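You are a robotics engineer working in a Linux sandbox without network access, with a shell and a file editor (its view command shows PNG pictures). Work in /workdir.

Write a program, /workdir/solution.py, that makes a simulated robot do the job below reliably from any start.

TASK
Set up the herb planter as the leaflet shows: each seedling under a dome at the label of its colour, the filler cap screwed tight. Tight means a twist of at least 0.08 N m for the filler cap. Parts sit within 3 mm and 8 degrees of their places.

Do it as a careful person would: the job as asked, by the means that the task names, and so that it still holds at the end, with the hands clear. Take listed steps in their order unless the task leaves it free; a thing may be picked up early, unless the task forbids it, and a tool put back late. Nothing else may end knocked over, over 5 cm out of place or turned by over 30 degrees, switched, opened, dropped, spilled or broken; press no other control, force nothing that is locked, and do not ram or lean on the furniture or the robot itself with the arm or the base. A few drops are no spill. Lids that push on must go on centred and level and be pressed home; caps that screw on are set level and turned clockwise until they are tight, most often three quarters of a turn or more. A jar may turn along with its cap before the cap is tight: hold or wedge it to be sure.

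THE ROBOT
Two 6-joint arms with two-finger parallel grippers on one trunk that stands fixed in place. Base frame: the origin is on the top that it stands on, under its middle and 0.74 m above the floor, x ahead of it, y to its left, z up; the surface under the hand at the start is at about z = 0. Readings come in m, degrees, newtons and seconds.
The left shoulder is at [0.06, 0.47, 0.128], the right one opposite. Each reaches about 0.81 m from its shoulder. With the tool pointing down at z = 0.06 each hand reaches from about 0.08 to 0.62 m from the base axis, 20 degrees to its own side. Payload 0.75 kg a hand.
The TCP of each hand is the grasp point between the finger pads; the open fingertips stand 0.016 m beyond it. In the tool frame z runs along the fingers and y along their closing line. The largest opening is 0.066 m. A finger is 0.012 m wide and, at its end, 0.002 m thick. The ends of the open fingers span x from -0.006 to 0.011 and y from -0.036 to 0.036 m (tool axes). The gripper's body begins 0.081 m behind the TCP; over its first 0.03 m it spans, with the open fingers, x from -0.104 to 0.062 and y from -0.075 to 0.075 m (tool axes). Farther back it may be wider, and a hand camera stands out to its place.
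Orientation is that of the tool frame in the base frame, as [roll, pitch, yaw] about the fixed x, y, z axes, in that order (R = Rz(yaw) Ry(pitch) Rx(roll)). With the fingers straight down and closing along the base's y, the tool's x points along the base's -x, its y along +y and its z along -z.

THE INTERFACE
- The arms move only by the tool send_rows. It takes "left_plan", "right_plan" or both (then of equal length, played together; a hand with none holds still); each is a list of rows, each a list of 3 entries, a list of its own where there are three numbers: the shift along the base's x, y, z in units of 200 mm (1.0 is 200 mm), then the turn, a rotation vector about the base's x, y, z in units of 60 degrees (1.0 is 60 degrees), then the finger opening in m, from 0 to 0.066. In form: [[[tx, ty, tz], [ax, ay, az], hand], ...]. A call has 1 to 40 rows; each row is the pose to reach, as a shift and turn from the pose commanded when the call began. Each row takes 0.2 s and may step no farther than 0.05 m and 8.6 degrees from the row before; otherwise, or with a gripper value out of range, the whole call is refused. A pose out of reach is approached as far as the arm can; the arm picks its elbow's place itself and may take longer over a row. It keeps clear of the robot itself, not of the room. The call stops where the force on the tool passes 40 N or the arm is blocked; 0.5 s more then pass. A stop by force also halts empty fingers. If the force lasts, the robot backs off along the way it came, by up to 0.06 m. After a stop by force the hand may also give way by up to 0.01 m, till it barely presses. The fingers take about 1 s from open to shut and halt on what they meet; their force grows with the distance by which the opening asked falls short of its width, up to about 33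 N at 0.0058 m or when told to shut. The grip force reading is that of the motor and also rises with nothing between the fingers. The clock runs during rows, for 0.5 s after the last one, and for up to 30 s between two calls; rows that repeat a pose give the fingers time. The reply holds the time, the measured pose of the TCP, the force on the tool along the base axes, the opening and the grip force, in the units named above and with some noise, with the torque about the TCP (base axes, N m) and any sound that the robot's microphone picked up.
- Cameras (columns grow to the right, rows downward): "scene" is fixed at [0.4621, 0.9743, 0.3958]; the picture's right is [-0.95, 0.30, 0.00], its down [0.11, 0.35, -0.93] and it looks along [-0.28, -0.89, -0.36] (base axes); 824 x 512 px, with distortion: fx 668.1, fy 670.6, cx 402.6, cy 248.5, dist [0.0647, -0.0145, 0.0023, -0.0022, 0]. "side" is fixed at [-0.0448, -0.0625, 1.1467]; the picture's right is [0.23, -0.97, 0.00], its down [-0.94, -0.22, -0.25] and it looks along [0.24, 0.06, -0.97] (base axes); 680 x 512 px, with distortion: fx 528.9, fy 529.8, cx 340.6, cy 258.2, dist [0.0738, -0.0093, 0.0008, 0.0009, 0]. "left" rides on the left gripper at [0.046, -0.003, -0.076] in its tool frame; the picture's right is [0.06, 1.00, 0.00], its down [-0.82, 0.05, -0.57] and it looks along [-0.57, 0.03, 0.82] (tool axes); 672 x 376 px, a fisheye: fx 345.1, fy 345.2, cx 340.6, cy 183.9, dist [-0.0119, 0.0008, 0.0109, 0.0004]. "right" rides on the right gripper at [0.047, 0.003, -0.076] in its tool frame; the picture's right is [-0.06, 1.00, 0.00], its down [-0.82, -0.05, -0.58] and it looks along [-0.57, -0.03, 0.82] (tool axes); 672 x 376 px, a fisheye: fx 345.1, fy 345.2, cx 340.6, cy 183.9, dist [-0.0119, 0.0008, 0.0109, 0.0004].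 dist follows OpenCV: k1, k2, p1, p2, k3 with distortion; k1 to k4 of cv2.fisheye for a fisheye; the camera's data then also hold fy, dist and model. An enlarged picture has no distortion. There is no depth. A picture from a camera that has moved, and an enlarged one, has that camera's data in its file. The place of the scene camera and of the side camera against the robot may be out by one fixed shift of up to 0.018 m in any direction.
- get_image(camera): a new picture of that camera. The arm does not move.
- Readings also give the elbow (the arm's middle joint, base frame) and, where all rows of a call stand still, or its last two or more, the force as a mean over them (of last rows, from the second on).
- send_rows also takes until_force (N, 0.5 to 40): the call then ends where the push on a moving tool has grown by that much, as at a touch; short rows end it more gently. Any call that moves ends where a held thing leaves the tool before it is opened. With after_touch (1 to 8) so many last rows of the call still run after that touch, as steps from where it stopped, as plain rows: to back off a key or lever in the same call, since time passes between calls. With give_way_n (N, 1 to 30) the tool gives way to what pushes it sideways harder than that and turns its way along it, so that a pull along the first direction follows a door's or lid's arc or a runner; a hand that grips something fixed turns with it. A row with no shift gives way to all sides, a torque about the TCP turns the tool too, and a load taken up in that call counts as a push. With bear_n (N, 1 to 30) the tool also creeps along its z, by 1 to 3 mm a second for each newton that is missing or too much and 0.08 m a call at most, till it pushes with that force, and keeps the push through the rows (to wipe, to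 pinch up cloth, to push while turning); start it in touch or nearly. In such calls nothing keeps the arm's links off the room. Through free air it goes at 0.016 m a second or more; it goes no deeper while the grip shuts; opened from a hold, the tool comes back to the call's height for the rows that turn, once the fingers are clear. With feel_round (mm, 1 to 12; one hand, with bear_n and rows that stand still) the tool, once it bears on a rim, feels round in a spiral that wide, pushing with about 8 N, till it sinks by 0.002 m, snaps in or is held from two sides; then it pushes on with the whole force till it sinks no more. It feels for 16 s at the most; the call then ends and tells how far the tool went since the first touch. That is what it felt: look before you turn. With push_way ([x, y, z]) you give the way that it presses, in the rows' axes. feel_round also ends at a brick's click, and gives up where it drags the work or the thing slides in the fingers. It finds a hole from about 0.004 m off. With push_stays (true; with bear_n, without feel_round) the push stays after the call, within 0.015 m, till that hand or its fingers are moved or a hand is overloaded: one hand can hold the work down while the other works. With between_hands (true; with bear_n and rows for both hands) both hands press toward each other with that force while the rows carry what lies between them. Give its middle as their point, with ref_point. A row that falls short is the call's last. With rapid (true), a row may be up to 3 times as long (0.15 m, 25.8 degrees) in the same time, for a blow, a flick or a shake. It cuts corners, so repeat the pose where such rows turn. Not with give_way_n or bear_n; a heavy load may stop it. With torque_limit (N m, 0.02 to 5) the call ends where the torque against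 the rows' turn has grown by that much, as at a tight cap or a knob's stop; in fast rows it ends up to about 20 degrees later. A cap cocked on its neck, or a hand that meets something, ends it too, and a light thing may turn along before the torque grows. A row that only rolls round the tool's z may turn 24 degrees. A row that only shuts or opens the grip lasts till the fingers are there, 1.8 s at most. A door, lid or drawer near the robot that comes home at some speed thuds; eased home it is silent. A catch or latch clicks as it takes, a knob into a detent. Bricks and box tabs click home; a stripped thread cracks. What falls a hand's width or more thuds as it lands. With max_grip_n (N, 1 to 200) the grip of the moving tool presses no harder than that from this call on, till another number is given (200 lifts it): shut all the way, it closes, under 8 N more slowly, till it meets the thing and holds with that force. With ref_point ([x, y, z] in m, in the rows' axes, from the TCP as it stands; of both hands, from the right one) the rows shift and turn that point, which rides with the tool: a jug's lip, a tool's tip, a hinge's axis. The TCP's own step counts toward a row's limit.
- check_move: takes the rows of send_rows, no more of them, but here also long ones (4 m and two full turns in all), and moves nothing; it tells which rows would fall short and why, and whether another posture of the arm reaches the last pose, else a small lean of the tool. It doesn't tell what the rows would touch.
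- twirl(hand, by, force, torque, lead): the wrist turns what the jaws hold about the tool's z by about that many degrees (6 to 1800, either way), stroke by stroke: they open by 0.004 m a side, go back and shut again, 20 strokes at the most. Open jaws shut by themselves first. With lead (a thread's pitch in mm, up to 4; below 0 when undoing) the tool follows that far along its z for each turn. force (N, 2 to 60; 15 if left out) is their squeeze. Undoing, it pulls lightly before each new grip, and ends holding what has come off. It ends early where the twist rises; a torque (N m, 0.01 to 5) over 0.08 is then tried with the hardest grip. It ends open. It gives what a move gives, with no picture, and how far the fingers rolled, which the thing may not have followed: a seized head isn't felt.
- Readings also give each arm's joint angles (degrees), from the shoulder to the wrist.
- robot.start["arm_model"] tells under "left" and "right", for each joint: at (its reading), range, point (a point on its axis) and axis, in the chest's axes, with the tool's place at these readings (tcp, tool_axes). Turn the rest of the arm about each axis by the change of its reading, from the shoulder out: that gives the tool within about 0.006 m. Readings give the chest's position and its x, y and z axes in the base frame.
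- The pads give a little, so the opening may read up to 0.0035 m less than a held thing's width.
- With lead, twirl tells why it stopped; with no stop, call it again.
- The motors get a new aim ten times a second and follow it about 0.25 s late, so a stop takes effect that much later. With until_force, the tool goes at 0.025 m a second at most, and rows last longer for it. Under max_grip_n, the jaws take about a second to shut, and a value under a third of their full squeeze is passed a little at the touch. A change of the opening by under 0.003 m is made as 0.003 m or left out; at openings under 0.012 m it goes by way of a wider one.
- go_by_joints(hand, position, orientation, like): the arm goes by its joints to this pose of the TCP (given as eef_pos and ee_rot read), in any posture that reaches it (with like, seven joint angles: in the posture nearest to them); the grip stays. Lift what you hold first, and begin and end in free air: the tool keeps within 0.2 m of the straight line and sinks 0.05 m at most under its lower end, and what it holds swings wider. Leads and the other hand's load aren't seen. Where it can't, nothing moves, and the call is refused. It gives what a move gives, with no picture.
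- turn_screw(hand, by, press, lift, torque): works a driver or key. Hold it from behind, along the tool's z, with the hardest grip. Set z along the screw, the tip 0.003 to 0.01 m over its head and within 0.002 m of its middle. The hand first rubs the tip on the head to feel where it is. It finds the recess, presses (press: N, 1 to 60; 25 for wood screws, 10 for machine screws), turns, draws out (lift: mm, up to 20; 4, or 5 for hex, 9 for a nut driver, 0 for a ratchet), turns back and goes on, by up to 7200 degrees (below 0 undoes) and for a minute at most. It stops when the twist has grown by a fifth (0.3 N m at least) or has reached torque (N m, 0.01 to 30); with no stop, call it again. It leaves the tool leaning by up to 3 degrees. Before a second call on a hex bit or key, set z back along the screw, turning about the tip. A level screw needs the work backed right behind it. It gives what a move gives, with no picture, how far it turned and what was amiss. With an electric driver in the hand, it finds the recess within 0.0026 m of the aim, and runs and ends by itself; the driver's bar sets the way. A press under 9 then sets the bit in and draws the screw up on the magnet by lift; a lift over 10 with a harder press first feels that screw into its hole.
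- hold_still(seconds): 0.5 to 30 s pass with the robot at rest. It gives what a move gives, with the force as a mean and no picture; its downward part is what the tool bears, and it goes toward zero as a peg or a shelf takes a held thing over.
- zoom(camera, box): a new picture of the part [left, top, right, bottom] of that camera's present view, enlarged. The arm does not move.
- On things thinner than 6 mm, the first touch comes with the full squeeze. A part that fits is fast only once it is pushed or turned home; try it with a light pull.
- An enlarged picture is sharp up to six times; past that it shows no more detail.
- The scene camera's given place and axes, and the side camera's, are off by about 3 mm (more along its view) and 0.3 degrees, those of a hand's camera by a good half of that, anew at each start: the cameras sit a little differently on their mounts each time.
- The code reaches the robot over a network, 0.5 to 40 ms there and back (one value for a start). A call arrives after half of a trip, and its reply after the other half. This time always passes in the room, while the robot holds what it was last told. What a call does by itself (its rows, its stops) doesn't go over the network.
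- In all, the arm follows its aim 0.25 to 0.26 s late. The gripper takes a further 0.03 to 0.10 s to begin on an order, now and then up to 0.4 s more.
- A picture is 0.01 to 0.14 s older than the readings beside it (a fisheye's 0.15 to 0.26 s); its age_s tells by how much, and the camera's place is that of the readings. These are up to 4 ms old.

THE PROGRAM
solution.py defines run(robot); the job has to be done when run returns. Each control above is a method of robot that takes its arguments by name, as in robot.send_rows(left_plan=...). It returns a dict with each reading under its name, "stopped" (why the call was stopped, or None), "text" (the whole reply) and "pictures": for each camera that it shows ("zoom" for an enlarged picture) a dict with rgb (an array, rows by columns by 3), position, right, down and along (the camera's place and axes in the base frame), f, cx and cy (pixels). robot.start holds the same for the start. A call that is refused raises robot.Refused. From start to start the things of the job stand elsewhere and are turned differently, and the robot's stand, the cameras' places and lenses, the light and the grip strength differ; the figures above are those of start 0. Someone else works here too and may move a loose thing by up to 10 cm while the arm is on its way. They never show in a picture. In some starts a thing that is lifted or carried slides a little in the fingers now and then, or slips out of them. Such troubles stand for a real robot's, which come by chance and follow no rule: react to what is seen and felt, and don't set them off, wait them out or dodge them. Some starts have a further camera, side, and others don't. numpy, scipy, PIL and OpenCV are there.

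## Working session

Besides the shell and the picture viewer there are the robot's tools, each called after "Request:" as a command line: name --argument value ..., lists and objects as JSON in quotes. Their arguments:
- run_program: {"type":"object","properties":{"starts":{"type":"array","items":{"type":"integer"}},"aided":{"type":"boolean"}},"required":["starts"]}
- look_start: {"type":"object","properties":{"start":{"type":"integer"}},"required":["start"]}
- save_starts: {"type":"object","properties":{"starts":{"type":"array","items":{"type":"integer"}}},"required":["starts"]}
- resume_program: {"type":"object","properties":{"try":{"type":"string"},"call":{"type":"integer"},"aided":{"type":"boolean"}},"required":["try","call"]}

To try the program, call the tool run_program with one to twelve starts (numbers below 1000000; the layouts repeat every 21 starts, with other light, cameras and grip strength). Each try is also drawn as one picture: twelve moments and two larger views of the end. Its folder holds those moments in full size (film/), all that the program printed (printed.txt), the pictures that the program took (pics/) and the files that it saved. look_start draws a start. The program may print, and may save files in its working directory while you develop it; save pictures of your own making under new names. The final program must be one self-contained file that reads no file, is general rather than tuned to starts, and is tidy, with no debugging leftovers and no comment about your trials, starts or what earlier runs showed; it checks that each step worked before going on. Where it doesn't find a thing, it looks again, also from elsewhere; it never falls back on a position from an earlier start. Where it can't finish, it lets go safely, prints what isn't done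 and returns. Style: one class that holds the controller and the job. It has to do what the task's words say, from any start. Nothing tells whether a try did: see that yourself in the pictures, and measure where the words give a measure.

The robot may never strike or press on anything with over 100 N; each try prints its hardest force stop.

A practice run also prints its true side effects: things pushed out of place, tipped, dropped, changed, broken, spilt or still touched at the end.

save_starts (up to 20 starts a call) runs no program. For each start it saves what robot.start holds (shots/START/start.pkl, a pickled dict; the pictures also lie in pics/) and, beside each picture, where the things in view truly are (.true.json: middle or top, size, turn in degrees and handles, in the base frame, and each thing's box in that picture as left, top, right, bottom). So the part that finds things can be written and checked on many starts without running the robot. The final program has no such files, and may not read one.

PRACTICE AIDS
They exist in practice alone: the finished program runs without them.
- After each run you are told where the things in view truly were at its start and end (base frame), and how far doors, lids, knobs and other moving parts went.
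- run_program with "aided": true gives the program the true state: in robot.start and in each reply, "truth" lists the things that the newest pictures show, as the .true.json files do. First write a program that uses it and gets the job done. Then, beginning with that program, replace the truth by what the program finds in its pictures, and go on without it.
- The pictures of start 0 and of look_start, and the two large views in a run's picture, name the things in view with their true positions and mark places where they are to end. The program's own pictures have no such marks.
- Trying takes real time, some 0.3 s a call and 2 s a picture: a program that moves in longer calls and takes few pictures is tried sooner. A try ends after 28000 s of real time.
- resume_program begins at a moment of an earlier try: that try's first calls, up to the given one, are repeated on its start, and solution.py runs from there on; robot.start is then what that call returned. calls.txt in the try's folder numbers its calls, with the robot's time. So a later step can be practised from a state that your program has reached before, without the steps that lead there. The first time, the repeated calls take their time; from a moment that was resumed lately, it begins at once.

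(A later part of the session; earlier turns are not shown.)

```bash
cd /workdir && cp -r src tmp/src_038 && cat src/g_job.py
```

```text
    # -------------------------------------------------------------- finding things

    def review(self, view, apart=()):
        """Corrects the places of the standing things in a view; tells for each whether it is seen."""
        eye, seen = self.eye(view)[:3, 3], {}
        for name in self.things():
            node, T = self.nodes[name], self.place(name)
            if name in ("leaflet", *apart) or node["parent"] in HANDS or np.linalg.norm(T[:3, 3] - eye) > 0.5:
                continue
            if self.in_sight(view, [(node["shape"], T)]):
                seen[name] = self.track(view, name)
        return seen

    def best_fit(self, view, kind, poses, leeway, shown=0.55):
        """Of the fits of a thing near each of these poses, the best that is good enough, in a list. That share of its
        outline must be in view."""
        others = self.in_sight(view, self.standing() + self.robot_shapes(view))
        fits = [fit(view, self.shapes[kind], inv(self.eye(view)) @ T, leeway, others) for T in poses]
        fits = [found for found in fits if found and found["share"] > CUES[kind][3] + 0.05 and found["shown"] > shown
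                and found["pinned"] > 0.06 * found["length"]]
        return sorted(fits, key=lambda found: found["share"] * found["length"])[-1:]

    def candidates(self, view, kind, level, fall=None):
        """Fits of a thing that stands at this level, or that has fallen there and is tipped by about fall degrees;
        the best one for each patch of its colour in a view."""
        model, eye = self.shapes[kind], self.eye(view)
        colour, height, width = GLASS_CUE if kind == "dome" and fall and fall > 90 else CUES[kind][:3]
        alike = [(other, T) for other, T in self.standing(["tank", "deck"] if level else [])
                 if other is SHAPES["leaflet"] or colour in other["colours"] or colour == "glass"]
        H = self.relation("table", view["hand"] + " camera")[1][3:]
        skew_view = np.sqrt(np.trace(H @ self.cov @ H.T) / 3) / DEG + 0.3
        leeway = spread((6, 6, 2 + 4 * skew_view), (skew_view, skew_view, 4 if kind in SYMMETRY else 0.01))
        if fall is not None:
            leeway = centred(spread(8, 10), model["middle"], np.eye(3))
        rests = frame(UP * level) @ resting(kind, fall, 15 if fall else 10)
        patches = carried(rests, np.array([[*model["middle"][:2], height * MM]]))[:, 0]
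        known = self.in_sight(view, alike + self.robot_shapes(view))
        for spot in cue_spots(view, eye, colour, width, patches[0, 2], known):
            poses = [moved(T, spot - patch) for T, patch in zip(rests, patches)]
            ranked = sweep(view, eye, model, poses, model["radius"] * 0.9 if width >= 20 else 0.03)
            likely = [T for score, T in ranked[:4 if len(poses) > 20 else 2] if score > 0.25]
            yield from self.best_fit(view, kind, likely, leeway)

    def proven(self, kind, found):
        """Whether a fit shows enough of a thing; the longer that has been sought, the less is asked."""
        return bool(found) and found["share"] > PROOF.get(kind, 0) - 0.02 * self.searches.get(kind, 0)

    def search(self, view, name):
        """Looks in a view for a thing on the table, or for the planter by its deck."""
        kind = name.split()[0]
        by_deck = name == "tank" and "deck" in self.done
        sign, offset = ("deck", self.nodes["deck"]["pose"]) if by_deck else (kind, np.eye(4))
        for found in self.candidates(view, sign, offset[2, 3]):
            T = self.eye(view) @ found["pose"] @ inv(offset)
            level = frame([*T[:2, 3], 0.002 if kind in HERBS else 0], yaw=heading(T))
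            inner = apply(level, SHAPES[kind]["middle"] + (SHAPES[kind]["corners"] - SHAPES[kind]["middle"]) * 0.6)
            taken = self.standing([*self.missing(), *(["tray"] if kind in HERBS else HERBS if kind == "tray" else [])])
            no_room = clearance(inner, taken + self.fixtures) < 0
            if no_room or other_herb(view, found["pose"], kind) or not self.proven(sign, found):
                continue
            turn = heading(self.place(name)) - heading(T) if name in self.nodes else 0
            alike = frame(yaw=turn - wrap(turn, 2 * np.pi / SYMMETRY.get(kind, 24)))
            level, T = level @ alike, T @ alike
            self.add(name, "table", level, spread((80, 80, 2.5 if kind in HERBS else 0.2),
                                                  (0.15, 0.15, 20 if kind in SYMMETRY else 0.01)), kind)
            self.constrain(view["hand"] + " camera", name, np.eye(6), motion(level, T), [4 * MM] * 3 + [2 * DEG] * 3)
            self.track(view, sign if by_deck else name)
            return

    def search_fallen(self, view, name):
        """Looks in a view for a part that may lie anyhow, and makes sure of it from more sides."""
        node, kind, eye = self.nodes[name], name.split()[0], self.eye(view)
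        middle, last, ends = SHAPES[kind]["middle"], (node["parent"], node["pose"]), node.get("ends", [])
        leeway, former = centred(spread(8, 10), middle, np.eye(3)), apply(self.place(name), middle)
        barred = [thing for thing in self.standing() if thing[0] is SHAPES[kind] or thing[0] is SHAPES["leaflet"]]
        usual = [self.place(parent) @ pose for parent, pose in [last, *ends]]
        fits = self.best_fit(view, kind, usual, self.nudge(name), shown=0.25)
        fits += [found for level in (0, DECK_TOP) for fall in (0, *FALLS.get(kind, ()))
                 for found in self.candidates(view, kind, level, fall)]

        def promise(found):
            point, skin = apply(eye @ found["pose"], middle), apply(eye @ found["pose"], SHAPES[kind]["points"])
            astray = headroom(skin, self.standing(["leaflet"])) > 0.015 or not on_table(point)
            if astray or clearance(point[None], barred) < 0.01 or other_herb(view, found["pose"], kind):
                return 0
            refuted = sum(np.linalg.norm(point - other) < 0.025 for other in self.refuted)
            return found["share"] ** 3 * found["length"] * np.exp(-np.linalg.norm(point - former) / 0.3 - refuted / 2)

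        if not any(map(promise, fits)):
            return
        self.add(name, "table", eye @ max(fits, key=promise)["pose"], 2 * leeway, kind)
        self.track(view, name)
        if not self.attempt(self.verify, view["hand"], name):
            self.refuted.append(apply(self.place(name), middle))
            self.add(name, *last, leeway, kind)
            raise self.lose(name)
        for parent, pose in ends:
            if np.linalg.norm(motion(self.place(parent) @ pose, self.place(name))[:3]) < 6 * MM:
                return self.attach(name, parent)
        self.lay_to_rest(name)

    def lay_to_rest(self, name):
        """A part that is all but in a pose of rest on the table is taken to be in that pose."""
        node, level = self.nodes[name], self.place(name)[2]
        rests = np.vstack([resting(node["kind"], fall, 360) for fall in (0, *FALLS.get(node["kind"], ())[1:])])
        up, levels = level[:3], (rests[:, None] @ node["how"]["turns"])[..., 2, :].reshape(-1, 4)
        change = levels[(levels[:, :3] @ up).argmax()] - level
        if np.linalg.norm(change[:3]) < 13 * DEG and abs(change @ np.r_[node["shape"]["middle"], 1]) < 6 * MM:
            rows = np.block([[np.zeros((3, 3)), skew(up)], [up, np.zeros(3)]])
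            self.constrain("table", name, rows, change, [0.3 * DEG] * 3 + [0.3 * MM])

    def verify(self, hand, name):
        """Whether a part shows well where it is thought to be from two sides, before it fails to from two."""
        model, T, seen = self.nodes[name]["shape"], self.place(name), []
        for bearing in np.arctan2(T[1, 2], T[0, 2]) + np.array([45, 135, 90, 0]) * DEG:
            point = apply(self.place(name), model["middle"])
            self.review(self.inspect(hand, self.in_the_open(point, name), 0.26, 35 * DEG, bearing, [name]), [name])
            view = self.look(hand, point, 3 * model["radius"])
            found = self.track(view, name, self.nudge(name)) and self.measure(view, name, spread(0.4, 0.3))
            seen.append(found and (found["share"] > PROOF.get(name, 0) or None))
            if 2 in (seen.count(True), seen.count(False)):
                break
        return seen.count(True) == 2

    def in_the_open(self, point, name):
        """A point of a thing, raised till no other thing is round or over it."""
        column = point + np.outer(np.arange(15), UP * 0.01)
        covered = np.flatnonzero(clearance(column[:-1, None], self.standing([name])) < 0.01)
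        return column[covered.max(initial=-1) + 1]

    def find_leaflet(self, view):
        """The leaflet stands behind the deck; its place matters only for keeping clear of it."""
        eye, model = self.eye(view), SHAPES["leaflet"]
        poses = [frame([0.55, 0, 0], yaw=yaw * DEG) for yaw in range(-102, -77, 3)]
        others = self.in_sight(view, self.standing(["leaflet"]) + self.robot_shapes(view))
        found = fit(view, model, inv(eye) @ sweep(view, eye, model, poses, 0.18)[0][1],
                    spread((10, 8, 1), (0.5, 0.5, 2)), others)
        if found and found["length"] > max(self.nodes["leaflet"]["length"], 60) and found["share"] > CUES["leaflet"][3]:
            T = eye @ found["pose"]
            self.nodes["leaflet"].update(pose=frame([*T[:2, 3], 0], yaw=heading(T)), length=found["length"])

    def find_sleeve(self, bearing):
        """Makes sure of both ends of the tank, and turns its frame so that its sleeve is under the deck's small hole.
        The sleeve is in the corner where the shading breaks all round a ring."""
        contrasts = []
        for side in (1, -1):
            home = seat(np.multiply(STEM_HOLE, side), 0)
            top = apply(self.place("tank") @ home, UP * 0.034)
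            view = self.inspect(self.nearer_hand(top), top, 0.24, slant=15 * DEG, bearing=bearing)
            self.review(view)
            if not self.proven("tank", self.measure(view, "tank", spread(0.4, 0.3))):
                raise self.lose("tank")
            rings = SHAPES["sleeve"]["edges"]["P"] * np.array([[[k, k, 1]] for k in np.arange(0.7, 1.55, 0.12)])
            pixels = project(view["lens"], apply(inv(self.eye(view)) @ self.place("tank") @ home, rings))
            shade = np.log(sample(view["rgb"], pixels).sum(-1) + 9)
            contrasts.append(np.percentile(np.abs(np.diff(shade, 2, axis=0)).max(0), 25))
        if max(contrasts) > max(2 * min(contrasts), 0.12):
            self.turn_frame("tank", np.pi * np.argmax(contrasts))
            self.add("sleeve", "tank", seat(STEM_HOLE, 0), spread((0.2, 0.2, 0.05), 0.01), "sleeve")

    def find_post(self, bearing):
        """The post stands in the middle of its stand, one way or the other."""
        top, shares = apply(self.place("stand"), UP * 0.15), []
        view = self.inspect(self.nearer_hand(top), top, 0.2, slant=30 * DEG, bearing=bearing)
        self.review(view)
        view = self.look(view["hand"], top, 0.09)
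        for yaw in (0, np.pi / 2):
            self.add("post", "stand", frame([0, 0, 4 * MM], yaw=yaw), spread((0.5, 0.5, 0.3), (0.5, 0.5, 2)), "post")
            found = self.measure(view, "post", spread(0.3, 0.1))
            shares.append(found["share"] if found else np.nan)
        self.nodes["post"].update(pose=frame([0, 0, 4 * MM], yaw=np.argmax(shares) * np.pi / 2), kind=None)
        if np.max(shares) > max(np.min(shares) + 0.15, 0.6):
            self.nodes["post"]["kind"] = "post"
            self.track(view, "post")

    def read_labels(self, view):
        """The labels' colours along the deck; their lettering pales them, so they are told apart by rank."""
        pose = inv(self.eye(view)) @ self.place("deck")
        across = np.stack(np.meshgrid(np.arange(-24, 25, 2), np.arange(-59, -47, 2), 14), -1).reshape(-1, 3)
        pixels = project(view["lens"], apply(pose, (across + np.array([[[x, 0, 0]] for x, _ in HOLES])) * MM))
        colours = np.log(sample(view["rgb"], pixels).mean(1) + 4)
        red, blue = (colours[:, [0, 2]] - colours[:, [1]]).T
        places = [red.argmin(), blue.argmax(), blue.argmin()]
        if sorted(places) == [0, 1, 2] and red.min() < -0.08 and blue.max() > 0.04 and blue.min() < -0.8:
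            self.labels = [HERBS[places.index(k)] for k in range(3)]
            self.nodes["deck"]["shape"] = self.shapes["deck"] = deck_shape(self.labels)

    def missing(self):
        found = [name for name, node in self.nodes.items() if node["kind"] and node.get("length", 1)]
        found += ["labels"] * bool(self.labels)
        return [name for name in ("deck", "labels", "tank", "leaflet", "sleeve", *LOOSE, "post") if name not in found]

    def take_in(self, view, wanted=("deck", "tank", *LOOSE)):
        """Learns all that a view tells about the things that are known and those that are missing."""
        self.review(view)
        for name in wanted:
            if name in self.missing() and (name == "deck" or "deck" in self.nodes):
                self.search(view, name)
        if "deck" in self.things() and not self.labels:
            self.read_labels(view)

    def survey(self):
        """Finds every part; the views of the planter, from several sides, also show the arms' errors. Till the
        leaflet is seen, the ground behind the planter is kept clear for it."""
        self.add("leaflet", "table", frame([0.5, 0, 0], yaw=-np.pi / 2), spread(0.01, 0.01), "leaflet")
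        self.nodes["leaflet"]["length"] = 0
        for hand in HANDS:
            self.attempt(self.park, hand)
        for hand in HANDS:
            for x, y, distance, slant, bearing in SURVEY:
                point = (x, y * SIDE[hand], 0.03 if y else 0.01)
                view = self.attempt(self.inspect, hand, point, distance, slant * DEG, bearing * SIDE[hand] * DEG)
                if view and y:
                    self.take_in(view)
                elif view:
                    self.find_tips(view)
                    self.take_in(view, ["deck", "tank"])
                    if x > 0.4 and "deck" in self.things():
                        self.find_leaflet(view)
            self.attempt(self.park, hand)

    def lose(self, name):
        """Notes that a thing, with what rides on it, is not where it was thought to be."""
        if name in self.done and self.loose(name):
            self.done.remove(name)
        self.nodes[name]["kind"] = None
        self.gone.discard(name)
        return RuntimeError(f"the {name} is not where it was")

    def look_again(self, view, name):
        """Tries whether a lost thing shows near its old place after all, by itself or by what rides on it."""
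        self.nodes[name]["kind"] = name.split()[0]
        self.loosen(name, 6 * SHOVE)
        if not self.track(view, "deck" if name == "tank" and "deck" in self.done else name):
            self.lose(name)

    def look_for(self, name, tries):
        """One look for a missing thing: from some side where it was last, or at some part of the table."""
< truncated lines 240-403 >
...raise RuntimeError(f"the {name} cannot be lined up with its seat")
        self.hover(hand, name, parent, moved(home, UP * (entry + 0.003)), how["slack"] / 2, 1.5 * MM)

    def wiggle(self, hand, name, parent, pose, size):
        """Presses the held part toward a pose while circling round it and twisting."""
        how, turn = self.nodes[name]["how"], np.linspace(0, 4 * np.pi, 21)
        poses = [pose @ frame(swell * how["slack"] * np.array([np.cos(a), np.sin(a), 0]),
                              yaw=swell * how["twist"] * np.sin(1.5 * a))
                 for a, swell in zip(turn, size * np.sqrt(np.abs(np.sin(turn / 4))))]
        self.follow(hand, self.posture(hand, self.tool_for(name, parent, np.array(poses))), free=False)

    def lower(self, hand, name, parent, home):
        """Lowers the held part step by step, working it about where it hangs back; True if it gets home."""
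        entry = 0 if parent == "table" else self.nodes[name]["how"]["entry"]
        for height in np.linspace(entry + 0.003, -0.003, int(entry / 0.009 + 2.6))[1:]:
            self.steer(hand, self.tool_for(name, parent, moved(home, UP * height)), free=False)
            for size in (0.9, 1.8, 0):
                behind = motion(self.place(parent) @ home, self.place(name))[2] - max(height, -0.001)
                if behind < (0.0038 if height > 0 else 0.0025) or not size or not entry:
                    break
                self.wiggle(hand, name, parent, moved(home, UP * height), size)
            if behind > 0.005:
                return False
        return True

    def put(self, hand, name, parent, home, careful=False):
        """Sets the held part down at frame home in its parent's axes."""
        node, how = self.nodes[name], self.nodes[name]["how"]
        cost, turn = self.grip_costs(hand, name, (self.place(parent) @ home)[None], True)
        if not np.isfinite(cost[0, 0]):
            raise RuntimeError(f"the {name} cannot be set down from this grip")
        self.turn_frame(name, -heading(how["turns"][turn[0, 0]]))
        node["ends"][1:] = [(parent, home)]
        self.bring_over(hand, name, parent, home, careful)
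        if not self.lower(hand, name, parent, home):
            self.steer(hand, self.tool_for(name, parent, moved(home, UP * how["rise"])), free=False)
            raise RuntimeError(f"the {name} does not go home")
        self.let_go(hand, name, parent, home)

    def let_go(self, hand, name, parent, home):
        """Leaves the held part at frame home in its parent's axes."""
        node = self.nodes[name]
        self.grip(hand, node["grip"]["opening"])
        self.arms[hand]["holds"] = None
        if parent == "table":
            cov = centred(spread((2, 2, 0.2), (0.15, 0.15, 1.5)), (0, 0, 0), home[:3, :3].T)
            self.add(name, parent, home, cov, node["kind"])
        else:
            self.attach(name, parent)
            self.loosen(name, spread((1, 1, 2), (2, 2, 1 if node["kind"] in SYMMETRY else 0.01)))
            play = [0.8 * MM, 0.8 * MM, 2 * MM] + [1 * DEG] * 3
            self.constrain(parent, name, np.eye(6), motion(node["pose"], home), play)
            self.loosen(self.root(parent), SHOVE / 40)
            if parent == "post":
                self.loosen(parent, SWAY)
        self.withdraw(hand, name)

    def withdraw(self, hand, name):
        """Lifts the open hand off a part and looks how that stands; the post under the hood is judged by that."""
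        self.steer(hand, self.well_above(name, self.place(hand), self.arms[hand]["opening"]))
        self.grip(hand, WIDE_OPEN)
        view, top = self.look(hand), apply(self.place(name), UP * self.nodes[name]["shape"]["high"][2])
        self.review(view, [name, "post"])
        if not (self.track(view, name, self.nudge(name))
                or self.track(self.look(hand, top, 0.07), name, self.nudge(name))):
            raise self.lose(name)

    def put_aside(self, hand, margin=0.02):
        """Sets what a hand holds down on a free spot of the table."""
        name = self.arms[hand]["holds"]
        spots = self.free_spots(name, margin)
        cost = self.grip_costs(hand, name, spots, False)[0][:, 0]
        spots = spots[np.argsort(cost + 3 * np.linalg.norm(spots[:, :3, 3] - self.place(name)[:3, 3], axis=1))[:40]]
        cost = self.grip_costs(hand, name, spots, True)[0][:, 0]
        if not np.isfinite(cost.min()):
            raise RuntimeError(f"no spot to put the {name} down")
        self.put(hand, name, "table", spots[cost.argmin()])

    def clear_round(self, name):
        """Moves the nearest of the parts that stand close by another out of the way."""
        parts = [other for other in self.things() if other != name and self.nodes[other]["how"]
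                 and self.nodes[other]["parent"] == "table"]
        room = gaps(apply(self.place(name), self.nodes[name]["shape"]["points"]),
                    [(self.nodes[other]["shape"], self.place(other)) for other in parts])
        for gap, other in sorted(zip(room, parts)):
            if gap < 0.035 and np.isfinite((way := self.plan(other, self.place(other)))["cost"]):
                self.pick(way["hand"], other, way["grip"])
                return self.put_aside(way["hand"], 0.039)

    def dropped(self, hand):
        """Notes that a part has left the fingers; it is sought first where it came from or was to go, if it was
        over one of these, or else on the table below."""
        name, self.arms[hand]["holds"] = self.arms[hand]["holds"], None
        node, T = self.nodes[name], self.place(name)
        near = [(parent, pose) for parent, pose in node["ends"]
                if np.linalg.norm((self.place(parent) @ pose - T)[:2, 3]) < 0.012]
        parent, pose = (near or [("table", frame([*T[:2, 3], 0], yaw=heading(T)))])[0]
        cov = spread((2, 2, 1), (0.5, 0.5, 2 if node["kind"] in SYMMETRY else 0.01))
        self.add(name, parent, pose, cov, node["kind"])
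        self.lose(name)

    def recover(self):
        """Brings both hands into free air after a step went wrong; a part that is all but seated is left there."""
        for hand, arm in self.arms.items():
            if name := arm["holds"]:
                self.grip(hand, 0)
                parent, home = self.nodes[name]["ends"][-1]
                off = motion(self.place(parent) @ home, self.place(name))
                if arm["width"] < self.nodes[name]["grip"]["width"] - 0.005:
                    self.dropped(hand)
                elif np.linalg.norm(off[:2]) < 3 * MM and abs(off[2]) < 7 * MM:
                    self.let_go(hand, name, parent, home)
            if not arm["holds"] and arm["opening"] == 0:
                self.grip(hand, min(arm["width"] + 0.02, WIDE_OPEN))
            if self.room(hand, arm["q"]).min() < 0.012:
                self.steer(hand, moved(self.place(hand), UP * 0.04), free=False)

    def attempt(self, action, *arguments):
        """Does something; if that goes wrong, tells why, gets clear and returns None."""
        try:
            return action(*arguments)
        except (RuntimeError, ValueError) as trouble:
            self.tell(trouble)
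        for arm in self.arms.values():
            arm["mishaps"].append(arm["tool"])
        for _ in range(3):
            try:
                return self.recover()
            except (RuntimeError, ValueError) as trouble:
                self.tell(trouble)

    def tell(self, trouble):
        if str(trouble) != self.trouble:
            print(trouble)
        self.trouble = str(trouble)

    # -------------------------------------------------------------- the job

    def steps(self):
        """Each part with what it goes on and its frame there, in the leaflet's order."""
        yield "float", "tank", seat(STEM_HOLE, 8)
        yield "deck", "tank", seat((0, 0), 64)
        yield "cap", "deck", seat(NECK, 18.5)
        for k in range(3):
            yield f"cup {k + 1}", "deck", seat(HOLES[k], -22)
        for k in range(3):
            yield (self.labels or HERBS)[k], f"cup {k + 1}", seat((0, 0), 4)
        for k in range(3):
            yield f"dome {k + 1}", f"cup {k + 1}", seat((0, 0), 39)
        yield "post", "deck", seat(SOCKET, 15)
        yield "hood", "post", seat((0, 0), 134)

    def seated(self, name, parent, home):
        if name not in self.things() or self.nodes[name]["parent"] != parent:
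            return False
        pose, corners = self.nodes[name]["pose"], self.nodes[name]["shape"]["corners"]
        off, proud = motion(home, pose), (apply(pose, corners) - apply(home, corners))[:, 2].max()
        turn = np.linalg.norm(off[3:]) if name in SYMMETRY else tilt(pose)
        return np.linalg.norm([*off[:2], max(off[2], 0)]) < 2.6 * MM and proud < 2.9 * MM and turn < 5 * DEG

    def install(self, name, parent, home, tries):
        """Takes a part to its seat, or to a spot on the table from where that can be reached."""
        goal = self.place(parent) @ home
        for hand in HANDS:
            held = self.arms[hand]["holds"]
            if held == name and tries % 5 and np.isfinite(self.grip_costs(hand, name, goal[None], True)[0][0, 0]):
                return self.put(hand, name, parent, home, careful=True)
            if held:
                return self.put_aside(hand)
        way = self.plan(name, goal)
        if not np.isfinite(way["cost"]):
            self.clear_round(name)
            self.lose(name)
            self.searches.pop(name, None)
            raise RuntimeError(f"no way to bring the {name} to its place")
        self.pick(way["hand"], name, way["grip"])
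        self.put(way["hand"], name, *((parent, home) if way["spot"] is None else ("table", way["spot"])))

    def plan_stroke(self):
        """The hand, and its frame on the cap, from which it can turn farthest clockwise; with that angle."""
        yaws = -np.arange(72) * 10 * DEG
        holds = joint(2, yaws) @ frame([0, 0, 0.02], tool_axes(0))
        options = []
        for hand in HANDS:
            q = self.posture(hand, self.place("cap") @ holds)
            others = self.standing(["cap", "deck", "tank"]) + self.fixtures
            room = headroom(carried(self.place("cap") @ holds, hand_points(0.05)), others)
            cost = strain(q) + crowding(room, 5 * MM, 20 * MM) + self.shyness(hand, q)
            for first in range(36):
                able = (cost[first:] < 1.5) & (q[first:, 5] >= q[first, 5]) & (yaws[first] - yaws[first:] < 5.5)
                count = np.argmin(able)
                options.append((min(count, 25) - 10 * cost[first], hand, holds[first], (count - 1) * 10 * DEG))
        return max(options, key=lambda option: option[0])[1:]

    def cap_is_down(self):
        return self.nodes["cap"]["pose"][2, 3] < 15.6 * MM

    def twist(self, hand, angle):
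        """Turns the gripped cap by up to that angle. True if it stands the twist twice at one place, or if it is
        down on the deck already and the fingers slide on it."""
        arm, stop = self.arms[hand], -np.inf
        start, width = arm["q"], arm["width"]
        sink = self.posture(hand, moved(self.place(hand), -UP * MM)) - start

        def turn(further, **options):
            """Rolls the hand on by these angles, pressing a little and following the thread."""
            turns = arm["q"][5] - start[5] + np.array(further)[:, None] * DEG
            path = start + sink * (1 + CAP_PITCH * turns / (2 * np.pi)) + turns * np.eye(6)[5]
            return self.follow(hand, path, free=False, **options)["stopped"]

        for _ in range(16):
            turned, sliding = arm["q"][5] - start[5], arm["width"] < width - 2 * MM
            if self.cap_is_down() and (sliding or turned > 120 * DEG):
                return True
            if sliding or angle - turned < 9 * DEG:
                break
            if not turn(np.arange(3, min(52, (angle - turned) / DEG), 3), torque_limit=TIGHT):
                turn([-1.5])
            elif arm["q"][5] - stop > 8 * DEG:
                stop = arm["q"][5]
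            else:
                turn([-1.5])
                turn(np.arange(2, 13, 2), torque_limit=1.6 * TIGHT)
                return True
        return False

    def screw_cap(self):
        """One stroke on the cap; True if it is then tight."""
        hand, hold, angle = self.plan_stroke()
        if angle < 30 * DEG:
            raise RuntimeError("no room to turn the cap")
        grip = dict(HANDLING["cap"]["grips"][0], hold=hold)
        self.close_on(hand, "cap", grip)
        self.loosen("cap", spread((0.5, 0.5, 2), (1, 1, 0.01)))
        self.loosen("tank", SHOVE / 4)
        tight = self.twist(hand, angle)
        self.grip(hand, grip["opening"])
        self.withdraw(hand, "cap")
        return tight and self.cap_is_down()

    def work_on(self, name, parent, home, tries):
        """One try at a step; True once it is done."""
        self.find_missing([name, parent] + ["sleeve"] * (name == "float"))
        if not self.seated(name, parent, home):
            self.install(name, parent, home, tries)
        if not self.seated(name, parent, home):
            return False
        if name == "cap":
            return self.screw_cap()
        self.constrain(parent, name, np.eye(6)[2:3], motion(self.nodes[name]["pose"], home)[2:3], [0.3 * MM])
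        return True

    def finish(self, name, parent, home):
        """Works at one step till it is done, making good what goes wrong; False if it cannot be done."""
        self.refuted.clear()
        self.searches.pop(name, None)
        for arm in self.arms.values():
            arm["mishaps"].clear()
        if any(self.attempt(self.work_on, name, parent, home, tries) for tries in range(14)):
            self.done.append(name)
        return name in self.done

    def remaining(self):
        return [(name, parent, home) for name, parent, home in self.steps() if name not in self.done]

    def look_over(self, hand):
        """Looks at the finished planter; a part that has left its place is to be done again."""
        self.make_way(hand)
        self.review(self.inspect(hand, apply(self.place("deck"), UP * 0.06), 0.34, 45 * DEG, about=self.things()))
        for name in self.gone & set(self.done):
            self.tell(self.lose(name))

    def run(self):
        self.survey()
        for _ in range(2 * len(self.remaining())):
            if not self.remaining():
                for hand in HANDS:
                    self.attempt(self.look_over, hand)
            if not self.remaining() or not self.finish(*self.remaining()[0]):
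                break
        for hand in HANDS * 3:
            if self.arms[hand]["holds"]:
                self.attempt(self.put_aside, hand)
        for hand in HANDS:
            self.attempt(self.make_way, hand)
        left = [name for name, _, _ in self.remaining()]
        print("Not done: " + ", ".join(left) if left else "The planter is set up.")


def run(robot):
    Planter(robot).run()
```

```bash
cd /workdir && cat src/e_ways.py src/d_arm.py
```

```text
# ------------------------------------------------------------------ how each part is found and handled

# The colour that gives a thing away, that patch's height and width (mm), and the share of its edges that must show.
CUES = {"deck": ("wood", 14, 90, 0.62), "tank": ("white", 35, 100, 0.62), "hood": ("white", 18, 30, 0.62),
        "stand": ("wood", 28, 60, 0.7), "tray": ("black", 24, 50, 0.6), "cap": ("blue", 14, 30, 0.65),
        "float": ("red", 55, 8, 0.65), "cup": ("black", 40, 50, 0.55), "dome": ("white", 66, 14, 0.65),
        "post": ("white", 80, 20, 0.55), "sleeve": ("white", 34, 30, 0.55), "leaflet": ("white", 0, 100, 0.4),
        **{herb: (herb, 46, 12, 0.5) for herb in HERBS}}
PROOF = {"post": 0.88, "tank": 0.88}  # plain shapes fit many straight edges, so more must show when they are sought
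GLASS_CUE = ("glass", 30, 45)  # for a dome whose knob is underneath
# How many turns about its own z leave a thing the same; round things count as 24.
SYMMETRY = {"deck": 1, "hood": 1, "leaflet": 1, "tank": 2, "tray": 2, "post": 2, "stand": 4}
# How far a part that fell is tipped (degrees): leaning on something, lying, and upside down.
FALLS = {"cup": (35, 72.4, 180), "dome": (35, 90, 136), "cap": (45, 90, 180), "float": (45, 96.8), "post": (45, 90),
         **{herb: (35, 81.8) for herb in HERBS}}
LOOSE = ("stand", "hood", "tray", "cap", "float", *HERBS, "cup 1", "cup 2", "cup 3", "dome 1", "dome 2", "dome 3")
# The first views of the left hand, mirrored for the right: the point (x, y) and distance (m), slant and bearing.
SURVEY = ((0.43, 0, 0.4, 20, 0), (0.25, 0, 0.36, 10, 0), (0.36, 0, 0.36, 35, 90), (0.33, 0, 0.34, 25, -45),
          *((x, y, 0.34, 25, 0) for x, y in ((0.4, 0.36), (0.26, 0.3), (0.12, 0.26), (0.54, 0.4), (0.38, 0.56))))
GRID = [(x, y, 0.03) for y in (-0.5, -0.3, -0.1, 0.1, 0.3, 0.5) for x in (0.12, 0.3, 0.48)]  # for a further search
# Wide parts hide their seats: how far under them the other hand looks, from how far, and how much it enlarges (m).
WATCH = {"deck": (0.05, 0.3, 0.3), "hood": (0.025, 0.2, 0.11)}
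# How far a thing may have gone unnoticed: standing, in the fingers (tool axes), and the planter as a whole.
NUDGE, SLIP, SHOVE = spread((6, 6, 2), (2, 2, 4)), spread((3, 1, 4), (2, 6, 2)), spread((6, 6, 0.1), (0.02, 0.02, 2))
SWAY = spread(0.1, (1.2, 1.2, 0.6))  # the post's play in its socket
WEIGHT = {"deck": 0.21, "hood": 0.12}  # against that of the arm; the other parts weigh next to nothing
DECK_TOP = 0.078
SAFE_HEIGHT = 0.18  # above all things; the arms keep to it while one is not found
FINGERTIP = np.array([3.5, 0, 17]) * MM
TIGHT, CAP_PITCH = 0.13, 3.3  # the twist that the cap must stand (N m), and how far it sinks in a turn (mm)


def grips_on(kind, floor, width, at=(0, 0), flipped=False, spare=True):
    """Grips on a part from above, or with flipped from its foot, at many leans: each the tool's frame in the part's
    axes, the width between the fingers, their opening before, and the point that they pinch. The fingers' ends go
    as far as height floor; width is the part's measure there along y, or along x and y if both serve (mm). A spare
    grip may lean further, and opens less."""
    steepest, margin = (90, 12 * MM) if spare else (67.5, 20 * MM)
    base, grips = frame(np.array([*at, floor]) * MM, rot([np.pi * flipped, 0, 0])), []
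    end = FINGERS[0]["points"][FINGERS[0]["points"][:, 2] > -6 * MM]
    for lean in np.arange(-steepest, steepest + 1, 7.5) * DEG:
        axes = tool_axes(0, lean)
        x, _, z = (end @ axes.T).T / MM
        back = axes[0] @ [3.5 + np.clip(lean / (8 * DEG), -2, 2), 0, 17]
        if abs(lean) > 35 * DEG:  # the fingertips must not reach the table under a part that lies on it
            back = np.sign(lean) * ((np.sign(lean) * x).max() - min(np.min(width) / 3, 6))
        for k, yaw in enumerate(np.arange(0, 360 / SYMMETRY.get(kind, 24), 180 / np.size(width)) * DEG):
            span = np.ravel(width)[-1 - k % np.size(width)] * MM
            grips.append(dict(hold=base @ frame(yaw=yaw) @ frame(np.array([-back, 0, -z.min()]) * MM, axes), width=span,
                              opening=min(WIDE_OPEN, span + margin), point=apply(base, UP * 5 * MM)))
    return grips


def handling(kind, floor, width, force, entry, rise, slack, twist=0.0, at=(0, 0)):
    """How a part is gripped and fitted. It meets its seat entry above home, where it may be slack off the middle,
    and is free at rise (all mm). Where it sticks it is twisted to and fro by twist degrees."""
    count = SYMMETRY.get(kind, 24)
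    return dict(grips=grips_on(kind, floor, width, at, spare=False), force=force, entry=entry * MM, rise=rise * MM,
                turns=joint(2, np.arange(count) * 2 * np.pi / count), slack=slack * MM, twist=twist * DEG)


HANDLING = {"float": handling("float", 69, 7.8, 25, 26, 78, 1.2),
            "deck": handling("deck", 18, 26, 200, 23, 45, 1.5, 0.4, SOCKET),
            "cap": handling("cap", 3, 33.2, 200, 6, 30, 1.2),
            "cup": handling("cup", 41.5, 51.4, 15, 10, 50, 2.0),
            "dome": handling("dome", 58.5, 14, 20, 9, 55, 1.5),
            "post": handling("post", 132, (20, 12), 200, 27, 45, 1.2, 2.0),
            "hood": handling("hood", 15.5, (34, 26), 200, 26, 42, 1.2, 2.0),
            **{herb: handling(herb, 46, 38.2, 15, 10, 58, 2.0) for herb in HERBS}}
# Further grips for parts that have fallen over.
SPARE_GRIPS = {"float": grips_on("float", 40, 7.8) + grips_on("float", 3, 23.6),
               "post": [grip for floor in (95, 60, 25) for grip in grips_on("post", floor, (20, 12))],
               "cup": grips_on("cup", 31, 43.6, flipped=True), "cap": grips_on("cap", 13, 33.2, flipped=True),
               "dome": grips_on("dome", 22, 57.4) + grips_on("dome", 20, 57.4, flipped=True)}


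def seat(at, height):
    return frame(np.array([*at, height]) * MM)


def resting(kind, lean, stride):
    """Poses of a thing on the table's origin, tipped by lean and turned in steps of stride (degrees)."""
    if not lean:
        return joint(2, np.arange(0, 360 / SYMMETRY.get(kind, 360), stride) * DEG)
    faces = [frame(R=rot([lean * DEG, 0, 0])) @ frame(yaw=spin) for spin in (0, np.pi / 2)[:1 + (kind in SYMMETRY)]]
    return np.vstack([joint(2, np.arange(0, 360 if lean < 180 else 1, stride) * DEG)
                      @ moved(T, -UP * apply(T, SHAPES[kind]["corners"])[:, 2].min()) for T in faces])


def hull_mask(view, things):
    """The pixels that things (shape, pose in the camera's axes) cover."""
    mask = np.zeros(view["rgb"].shape[:2], np.uint8)
    for model, pose in things:
        for piece in model["solids"]:
            points = apply(pose, piece["skin"])
            points = points[points[:, 2] > 0.01]
            if len(points) > 2:
                cv2.fillConvexPoly(mask, cv2.convexHull(project(view["lens"], points).astype(np.int32)), 1)
    return cv2.dilate(mask, np.ones((7, 7), np.uint8)) > 0


def on_table(points):
    return ((points[..., :2] > TABLE[0]) & (points[..., :2] < TABLE[1])).all(-1)


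def on_level(view, eye, pixels, height):
    """Where the rays of pixels, from a camera at frame eye, meet a level plane."""
    way = rays(view["lens"], pixels) @ eye[:3, :3].T
    return eye[:3, 3] + way * (eye[2, 3] - height) / np.maximum(-way[..., 2:], 1e-3)


def cue_spots(view, eye, colour, width, height, known):
    """Places at a height where a patch of a colour shows that the known things do not explain."""
    rows, columns = view["rgb"].shape[:2]
    grid = on_level(view, eye, np.stack(np.meshgrid(np.arange(2, columns, 4), np.arange(2, rows, 4)), -1), height)
    inside = on_table(grid) & (np.linalg.norm(grid - eye[:3, 3], axis=-1) < 0.62)
    patch = colour_map(view, COLOUR_ID[colour]) * ~hull_mask(view, known)
    patch *= cv2.resize(inside.astype(np.float32), (columns, rows))
    size = 0.3 * width * MM * view["lens"]["f"] / (1.15 * (eye[2, 3] - height))
    heat = cv2.GaussianBlur(patch, (0, 0), size) - 0.5 * cv2.GaussianBlur(patch, (0, 0), 3 * size)
    for _ in range(6 if width < 20 else 4):
        _, peak, _, pixel = cv2.minMaxLoc(heat)
        if peak < 0.15:
            return
        cv2.circle(heat, pixel, int(4 * size + 6), 0, -1)
        yield on_level(view, eye, pixel, height)


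def sweep(view, eye, model, poses, reach):
    """Shifts each of a model's poses over the table to where its outline fits best; the best come first."""
    stride = max(3 * MM, reach / 12)
    line_up = np.arange(-reach, reach + 1e-6, stride)
    shifts = np.stack(np.meshgrid(line_up, line_up, 0), -1).reshape(-1, 3)
    rng, lens, found = np.random.default_rng(0), view["lens"], []
    for T in poses:
        pose = inv(eye) @ T
        _, P, D, inner, outer, length = contour(model, inv(pose)[:3, 3], lens["f"])
        length = length * (inner != outer)
        if not length.any():
            continue
        pick = rng.choice(len(P), 70, p=length / length.sum())
        X = apply(pose, P[pick])
        normal = unit(project(lens, apply(pose, P[pick] + D[pick] * 1e-4)) - project(lens, X))[:, ::-1] * [-1, 1]
        gap = max(1.5, 0.8 * stride * lens["f"] / np.linalg.norm(X.mean(0)))
        score = outline_score(view, project(lens, X + (shifts @ eye[:3, :3])[:, None]), normal, inner[pick], gap)
        found.append((score.max() / len(pick), moved(T, shifts[score.argmax()])))
    return sorted(found, key=lambda entry: -entry[0])


def other_herb(view, pose, kind):
    """Whether a thing at this pose is a seedling whose band does not show its own colour."""
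    if kind not in HERBS:
        return False
    eye = inv(pose)[:3, 3]
    angles = np.arctan2(eye[1], eye[0]) + np.linspace(-0.9, 0.9, 15)
    band = np.stack([19.1 * np.cos(angles), 19.1 * np.sin(angles), np.full(15, 46.0)], 1) * MM
    pixels = project(view["lens"], apply(pose, band))[None]
    votes = [sample(colour_map(view, COLOUR_ID[herb]), pixels).mean() for herb in HERBS]
    return HERBS[np.argmax(votes)] != kind or max(votes) <= 0.35


# ------------------------------------------------------------------ the arms

HANDS = ("left", "right")
OTHER = dict(zip(HANDS, HANDS[::-1]))
SIDE = dict(left=1, right=-1)
UPPER_ARM, FOREARM, HAND_LENGTH, ELBOW_SET = 0.30594, 0.3, 0.1998, 11.31 * DEG
FLANGE = frame([HAND_LENGTH, 0, 0], [[0, 0, 1], [0, 1, 0], [-1, 0, 0]])
JOINT_LOW = np.array([-150, -95, 33, -100, 14, -169]) * DEG
JOINT_HIGH = np.array([150, 66, 168, 100, 121, 169]) * DEG
# How far each joint's reading may be from the truth: a fixed part, a part that grows with its load, and its play.
JOINT_ERROR = np.array([1.5, 1.5, 1.5, 4, 4, 4,
                        0.01, 0.3, 0.3, 0.3, 0.3, 0.01,
                        0.04, 0.05, 0.05, 0.08, 0.08, 0.08]) * DEG
# How far a joint's command must lead it to bear its load, and further to turn it: fixed, and for a unit of load.
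SAG = np.array([[0, 0, -0.35, 0, 0, 0], [0, 0.79, 0, 1.0, 0.5, 0]]) * DEG
FRICTION = np.array([[0.15, 0.37, 0.42, 0.1, 0.15, 0.15], [0, 0.4, 0, 0.27, 0.6, 0]]) * DEG
LEAD_ERROR = np.array([0.03, 0.15, 0.12, 0.05, 0.08, 0.03, 0.05, 0.1, 0.08, 0.05, 0.06, 0.05]) * DEG
EASE_OFF = np.array([0, 0.8, 0.6, 0, 0, 0])  # the share of that further lead that is taken back against creep
SWING = np.array([0.5, 0.4, 0.35, 0.15, 0.2, 0.1])  # about how far the hand goes for a radian of each joint
RELAY_COST = 1.5
WIDE_OPEN = 0.066
SIGHT = 20 * DEG  # from the fingers' direction to the middle of what the hand's camera sees past them


def joint(axis, angle, ahead=0.0):
    """Frames that stand ahead along x and are turned about one axis."""
    T = np.tile(frame([ahead, 0, 0]), np.shape(angle) + (1, 1))
    i, j = (axis + 1) % 3, (axis + 2) % 3
    T[..., i, i] = T[..., j, j] = np.cos(angle)
    T[..., j, i], T[..., i, j] = np.sin(angle), -np.sin(angle)
    return T


def links(q):
    """The frames after each joint and that of the tool, from the shoulder, for one posture or an array."""
    q = np.moveaxis(q, -1, 0)
    frames = [joint(2, q[0])]
    for turn in (joint(1, q[1] + ELBOW_SET - np.pi / 2), joint(1, q[2] - ELBOW_SET, UPPER_ARM), joint(0, q[3], FOREARM),
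                 joint(1, q[4]), joint(0, q[5]), FLANGE):
        frames.append(frames[-1] @ turn)
    return frames


def forward(q):
    """The tool's frame, and its motion (in its own axes) for each joint's turn."""
    *frames, T = links(q)
    axes = np.array([F[:3, k] for F, k in zip(frames, (2, 1, 1, 0, 1, 0))])
    arms = T[:3, 3] - np.array(frames)[:, :3, 3]
    return T, np.hstack([np.cross(axes, arms) @ T[:3, :3], axes @ T[:3, :3]]).T


def inverse(T):
    """The joint angles, elbow up, for one tool frame or an array; out of reach the elbow is straight."""
    x, y, z = np.moveaxis(T[..., :3, 3] - HAND_LENGTH * T[..., :3, 2], -1, 0)
    waist, r = np.arctan2(y, x), np.hypot(x, y)
    bend = np.arccos(np.clip((r * r + z * z - UPPER_ARM ** 2 - FOREARM ** 2) / (2 * UPPER_ARM * FOREARM), -1, 1))
    upper = np.arctan2(r, z) - np.arctan2(FOREARM * np.sin(bend), UPPER_ARM + FOREARM * np.cos(bend))
    forearm = (joint(2, waist) @ joint(1, upper + bend - np.pi / 2))[..., :3, :3]
    M = np.swapaxes(forearm, -1, -2) @ T[..., :3, :3] @ FLANGE[:3, :3].T
    return np.stack([waist, upper - ELBOW_SET, bend + ELBOW_SET, np.arctan2(M[..., 1, 0], -M[..., 2, 0]),
                     np.arccos(np.clip(M[..., 0, 0], -1, 1)), np.arctan2(M[..., 0, 1], M[..., 0, 2])], -1)


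def strain(q):
    """A cost that grows as a joint nears the end of its range, and is infinite past it."""
    room = np.minimum(q - JOINT_LOW, JOINT_HIGH - q) / (np.array([10, 10, 27, 20, 10, 12]) * DEG)
    return np.where(room > 0, np.maximum(1 - room, 0) ** 2 * [1, 1, 2, 1, 1, 1], np.inf).sum(-1)


def leverage(q):
    """Each joint's load from the arm's weight, as a lever in units of 0.3 m."""
    T, J = forward(q)
    lever = T[2, :3] @ (J[:3] + np.cross(J[3:].T, [0, 0, -0.092]).T) / 0.3
    lever[1] -= UPPER_ARM * np.sin(q[1] + ELBOW_SET)
    return lever


def raised(q, height, radius):
    """The posture with the hand turned as in q, its wrist at least that high and at most that far out."""
    T = links(q)[-1]
    wrist = T[:3, 3] - HAND_LENGTH * T[:3, 2]
    z, r = max(wrist[2], height), np.hypot(*wrist[:2])
    radius = min(r, radius, np.sqrt(max(0.58 ** 2 - z * z, 0.04)))
    return np.clip(inverse(moved(T, np.r_[wrist[:2] * radius / r, z] - wrist)), JOINT_LOW, JOINT_HIGH)


def finger_frames(opening):
    return [(finger, frame([0, side * opening / 2, 0])) for finger, side in zip(FINGERS, (1, -1))]


def hand_points(opening):
    return np.vstack([PALM["points"]] + [apply(T, finger["points"]) for finger, T in finger_frames(opening)])


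def carried(frames, points):
    """Points that ride on each of an array of frames."""
    return np.swapaxes(frames[..., :3, :3] @ points.T + frames[..., :3, 3:], -1, -2)


def gaps(points, obstacles, enough=0.04):
    """For each row of points, its least distance (up to enough) to each obstacle (shape, frame) and to the walls."""
    flat = points.reshape(-1, 3)
    least = np.full(points.shape[:-2] + (len(obstacles) + 1,), enough)
    least[..., -1] = np.minimum(points[..., 1] + 0.71, 0.74 - points[..., 0]).min(-1)
    low, high = flat.min(0) - enough, flat.max(0) + enough
    for k, (model, T) in enumerate(obstacles):
        extent = apply(T, model["corners"])
        lowest, highest = extent.min(0), extent.max(0)
        if (lowest > high).any() or (highest < low).any():
            continue
        near = np.flatnonzero(flat[:, 2] < highest[2] + enough)
        near = near[((flat[near] > lowest - enough) & (flat[near] < highest + enough)).all(1)]
        if len(near):
            local, distance = apply(inv(T), flat[near]), np.full(len(flat), enough)
            distance[near] = np.min([(local @ piece["planes"][:, :3].T + piece["planes"][:, 3]).max(1)
                                     for piece in model["solids"]], 0)
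            least[..., k] = distance.reshape(points.shape[:-1]).min(-1)
    return np.minimum(least, enough)


def clearance(points, obstacles):
    return gaps(points, obstacles).min(-1)


def crowding(room, least, plenty):
    """A cost that grows from plenty of room and is infinite under the least."""
    return np.where(room < least, np.inf, np.maximum(1 - room / plenty, 0) ** 2)


def headroom(points, obstacles):
    """The clearance of each row of points, also over the table."""
    return np.minimum(clearance(points, obstacles), points[..., 2].min(-1))


def eased(steps):
    """The shares of a way, starting and ending gently, with none longer than one in that many steps."""
    t = np.linspace(0, 1, int(1.5 * steps) + 2)[1:]
    return t * t * (3 - 2 * t)


def read_frame(reading, hand):
    return frame(reading[hand + "_eef_pos"],
                 Rotation.from_euler("xyz", reading[hand + "_ee_rot"], degrees=True).as_matrix())
```

```bash
cd /workdir && sed -n 238,406p src/g_job.py
```

```text
    def look_for(self, name, tries):
        """One look for a missing thing: from some side where it was last, or at some part of the table."""
        bearing, known = tries * 50 * DEG, "deck" if name == "labels" else name
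        handled = "ends" in self.nodes.get(name, {})
        bearer = None if handled else dict(labels="deck", sleeve="tank", post="stand").get(name)
        if bearer in self.missing():
            return
        if bearer and tries % 4 == 3:
            raise self.lose(bearer)
        if name == "leaflet":
            point = (0.43, 0.06 * np.sin(2 * tries + 1), 0.01)
            return self.find_leaflet(self.inspect(self.nearer_hand(point), point, 0.4, 25 * DEG, np.sin(bearing) / 2))
        if name == "sleeve" and name not in self.nodes:
            return self.find_sleeve(bearing)
        if name == "post" and not handled:
            return self.find_post(bearing)
        near = known in self.nodes and tries < 6
        point = apply(self.place(known), SHAPES[known.split()[0]]["middle"]) if near else GRID[tries % len(GRID)]
        point = self.in_the_open(point, known)
        view = self.inspect(self.nearer_hand(point), point, 0.28 + 0.08 * (tries % 2), bearing=bearing, about=[known])
        if near and name in self.nodes and not handled:
            self.look_again(view, name)
        if name in self.missing() and name in self.nodes and name.split()[0] in HANDLING and (handled or tries > 2):
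            self.search_fallen(view, name)
        if name in self.missing():
            self.take_in(view)

    def find_missing(self, needed):
        """Looks for all that is missing, each thing for a while; it cannot go on without those that are needed."""
        for name in list(self.gone):
            self.lose(name)
        self.searches = {name: count for name, count in self.searches.items() if name in self.missing()}
        while wanted := [name for name in self.missing() if self.searches.get(name, 0) < len(GRID) + 6]:
            self.floor, tries = SAFE_HEIGHT, self.searches.get(wanted[0], 0)
            self.searches[wanted[0]] = tries + 1
            self.attempt(self.look_for, wanted[0], tries)
        self.floor = 0.0
        for name in {"deck", "labels", "tank", *needed} & set(self.missing()):
            raise RuntimeError(f"the {name} cannot be found")

    def confirm_site(self, view, seat_name, apart=()):
        """Whether the planter, with this seat on it, still stands where it did; None if the view does not tell."""
        for leeway, play in ((SHOVE / 400, 0), (SHOVE / 10, 3), (SHOVE, 6)):
            self.loosen("tank", leeway)
            self.loosen(view["hand"], np.diag(np.r_[np.zeros(12), play * JOINT_ERROR[12:]] ** 2))
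            seen = [result for name, result in self.review(view, apart).items() if name in ("tank", "deck", seat_name)]
            if True in seen or False not in seen:
                return True in seen or None
        return False

    def confirm(self, view, name):
        """Makes sure of a part's place in a close view, and first of the planter's if it is on that."""
        on_planter = self.root(name) == "tank"
        if on_planter and self.confirm_site(view, self.nodes[name]["parent"], [name]) is False:
            raise self.lose("tank")
        if not self.track(view, name, self.nudge(name)):
            if self.root(name) == "stand":
                self.lose("stand")
            raise self.lose(name)
        if not on_planter:
            self.review(view, [name])

    # -------------------------------------------------------------- handling

    def above(self, name, tool, height):
        """The tool's frame, lifted till the fingertips are that far over a part's top."""
        top = apply(self.place(name), self.nodes[name]["shape"]["corners"])[:, 2].max()
        return moved(tool, UP * (top + height - apply(tool, FINGERTIP)[2]))

    def well_above(self, name, tool, opening):
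        """The tool's frame, lifted off a part till the fingers can go between this opening and their widest."""
        tools = np.array([self.above(name, tool, height) for height in np.arange(0.022, 0.12, 0.008)])
        swept = np.vstack([hand_points(width) for width in np.linspace(opening, WIDE_OPEN, 4)])
        return tools[np.minimum(clearance(carried(tools, swept), self.bulk(name)), 4 * MM).argmax()]

    def close_on(self, hand, name, grip):
        """Comes down on a part and takes this grip on it."""
        arm, hold, planned = self.arms[hand], grip["hold"], self.place(name)
        self.make_way(hand)
        arm["opening"] = WIDE_OPEN
        self.travel(hand, self.posture(hand, self.well_above(name, planned @ hold, grip["opening"])))
        self.confirm(self.look(hand), name)
        if np.linalg.norm(motion(planned, self.place(name))[:3]) > 0.012:
            raise RuntimeError(f"the {name} was moved")
        self.grip(hand, grip["opening"])
        self.settle(hand, self.above(name, self.place(name) @ hold, 0.005), 3 * MM, 3 * MM, FINGERTIP)
        self.confirm(self.look(hand), name)
        missing = self.settle(hand, self.place(name) @ hold, 1.2 * MM, 0.9 * MM, FINGERTIP, free=False)
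        if np.linalg.norm(missing) > 3 * MM:
            raise RuntimeError(f"the fingers met something at the {name}")
        self.grip(hand, 0, max_grip_n=self.nodes[name]["how"]["force"])
        if not -0.005 < arm["width"] - grip["width"] < 0.002:
            raise RuntimeError(f"the {name} is not in the grip")

    def pick(self, hand, name, grip):
        """Grips a part and lifts it free."""
        node = self.nodes[name]
        self.close_on(hand, name, grip)
        node.update(grip=grip, ends=[(node["parent"], node["pose"])])
        self.attach(name, hand)
        self.arms[hand]["holds"] = name
        self.loosen(name, spread((0.6, 2, 0.4), (1.5, 1.5, 2 if node["kind"] in SYMMETRY else 0.01)))
        closing = node["pose"][1, :3]
        rows = [np.r_[closing, np.cross(grip["point"], closing)], np.r_[0, 0, 0, np.cross(UP, closing)]]
        offsets = [-apply(node["pose"], grip["point"])[1], -closing[2]]
        if node["kind"] in SYMMETRY:
            across = np.eye(3)[np.abs(closing[:2]).argmin()]
            rows, offsets = rows + [np.r_[0, 0, 0, np.cross(across, closing)]], offsets + [-closing @ across]
        self.constrain(hand, name, rows, offsets, [0.4 * MM, 1 * DEG, 0.7 * DEG][:len(rows)])
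        self.steer(hand, moved(self.place(hand), UP * node["how"]["rise"]))

    def line_up(self, view, name, parent):
        """Corrects a held part's place in the fingers and that of its seat: True if both are seen, False if the
        seat is not where it should show, and else None."""
        if parent == "table":
            self.review(view)
        site = parent == "table" or self.confirm_site(view, parent)
        held = self.track(view, name, self.slip(name))
        return site and (held or None)

    def watch(self, hand, name, parent, bearing=None):
        """Lets the other hand look at a held part and its seat from the side; tells whether both are seen."""
        below, distance, span = WATCH.get(name, (0, 0.2, 0.11))
        point, about = self.place(name)[:3, 3] - UP * below, [parent] + [name] * (name != "hood")
        seen = self.line_up(self.inspect(OTHER[hand], point, distance, 55 * DEG, bearing, about), name, parent)
        if seen is False:
            raise self.lose("tank")
        return self.line_up(self.look(OTHER[hand], point, span), name, parent) or seen

    def set_upright(self, name):
        """Takes in that a part that bears no load stands upright in its seat, however it may have leaned before."""
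        node = self.nodes[name]
        self.loosen(name, SWAY)
        lean = motion(node["pose"], frame(node["pose"][:3, 3], yaw=heading(node["pose"])))
        self.constrain(node["parent"], name, np.eye(6)[3:5], lean[3:5], [0.15 * DEG] * 2)

    def tool_for(self, name, parent, pose):
        """The tool's frame that brings the held part to a pose in its parent's axes."""
        return self.place(parent) @ pose @ inv(self.nodes[name]["pose"])

    def hover(self, hand, name, parent, pose, sideways, upward):
        """Holds a part with its foot that near a pose in its parent's axes."""
        self.settle(hand, self.tool_for(name, parent, pose), sideways, upward, self.nodes[name]["pose"][:3, 3])

    def bring_over(self, hand, name, parent, home, careful):
        """Brings the held part right over its seat, looking with both hands till its place there is sure. The post
        shows little more than its end to the hand that holds it, so the other one always looks."""
        how = self.nodes[name]["how"]
        entry = 0 if parent == "table" else how["entry"]
        self.make_way(hand)
        self.travel(hand, self.posture(hand, self.tool_for(name, parent, moved(home, UP * how["rise"]))))
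        self.loosen(name, self.slip(name) / (6 if careful else 30))
        if parent == "post":
            self.set_upright(parent)
        if self.line_up(self.look(hand), name, parent) is False:
            self.watch(hand, name, parent)
            self.make_way(hand)
        self.hover(hand, name, parent, moved(home, UP * (entry + 0.009)), 3 * MM, 3 * MM)
        sure = self.line_up(self.look(hand), name, parent) and not careful and name != "post"
        for looks in range(3 if parent != "table" else int(name == "post")):
            doubt, bearing = self.doubt(parent, name)
            if sure and doubt < how["slack"] * (0.4, 0.55, 0.7)[looks]:
                break
            sure = self.watch(hand, name, parent, bearing + np.pi / 2) or sure
        if parent != "table" and self.doubt(parent, name)[0] > 1.3 * how["slack"]:
            raise RuntimeError(f"the {name} cannot be lined up with its seat")
        self.hover(hand, name, parent, moved(home, UP * (entry + 0.003)), how["slack"] / 2, 1.5 * MM)

    def wiggle(self, hand, name, parent, pose, size):
```

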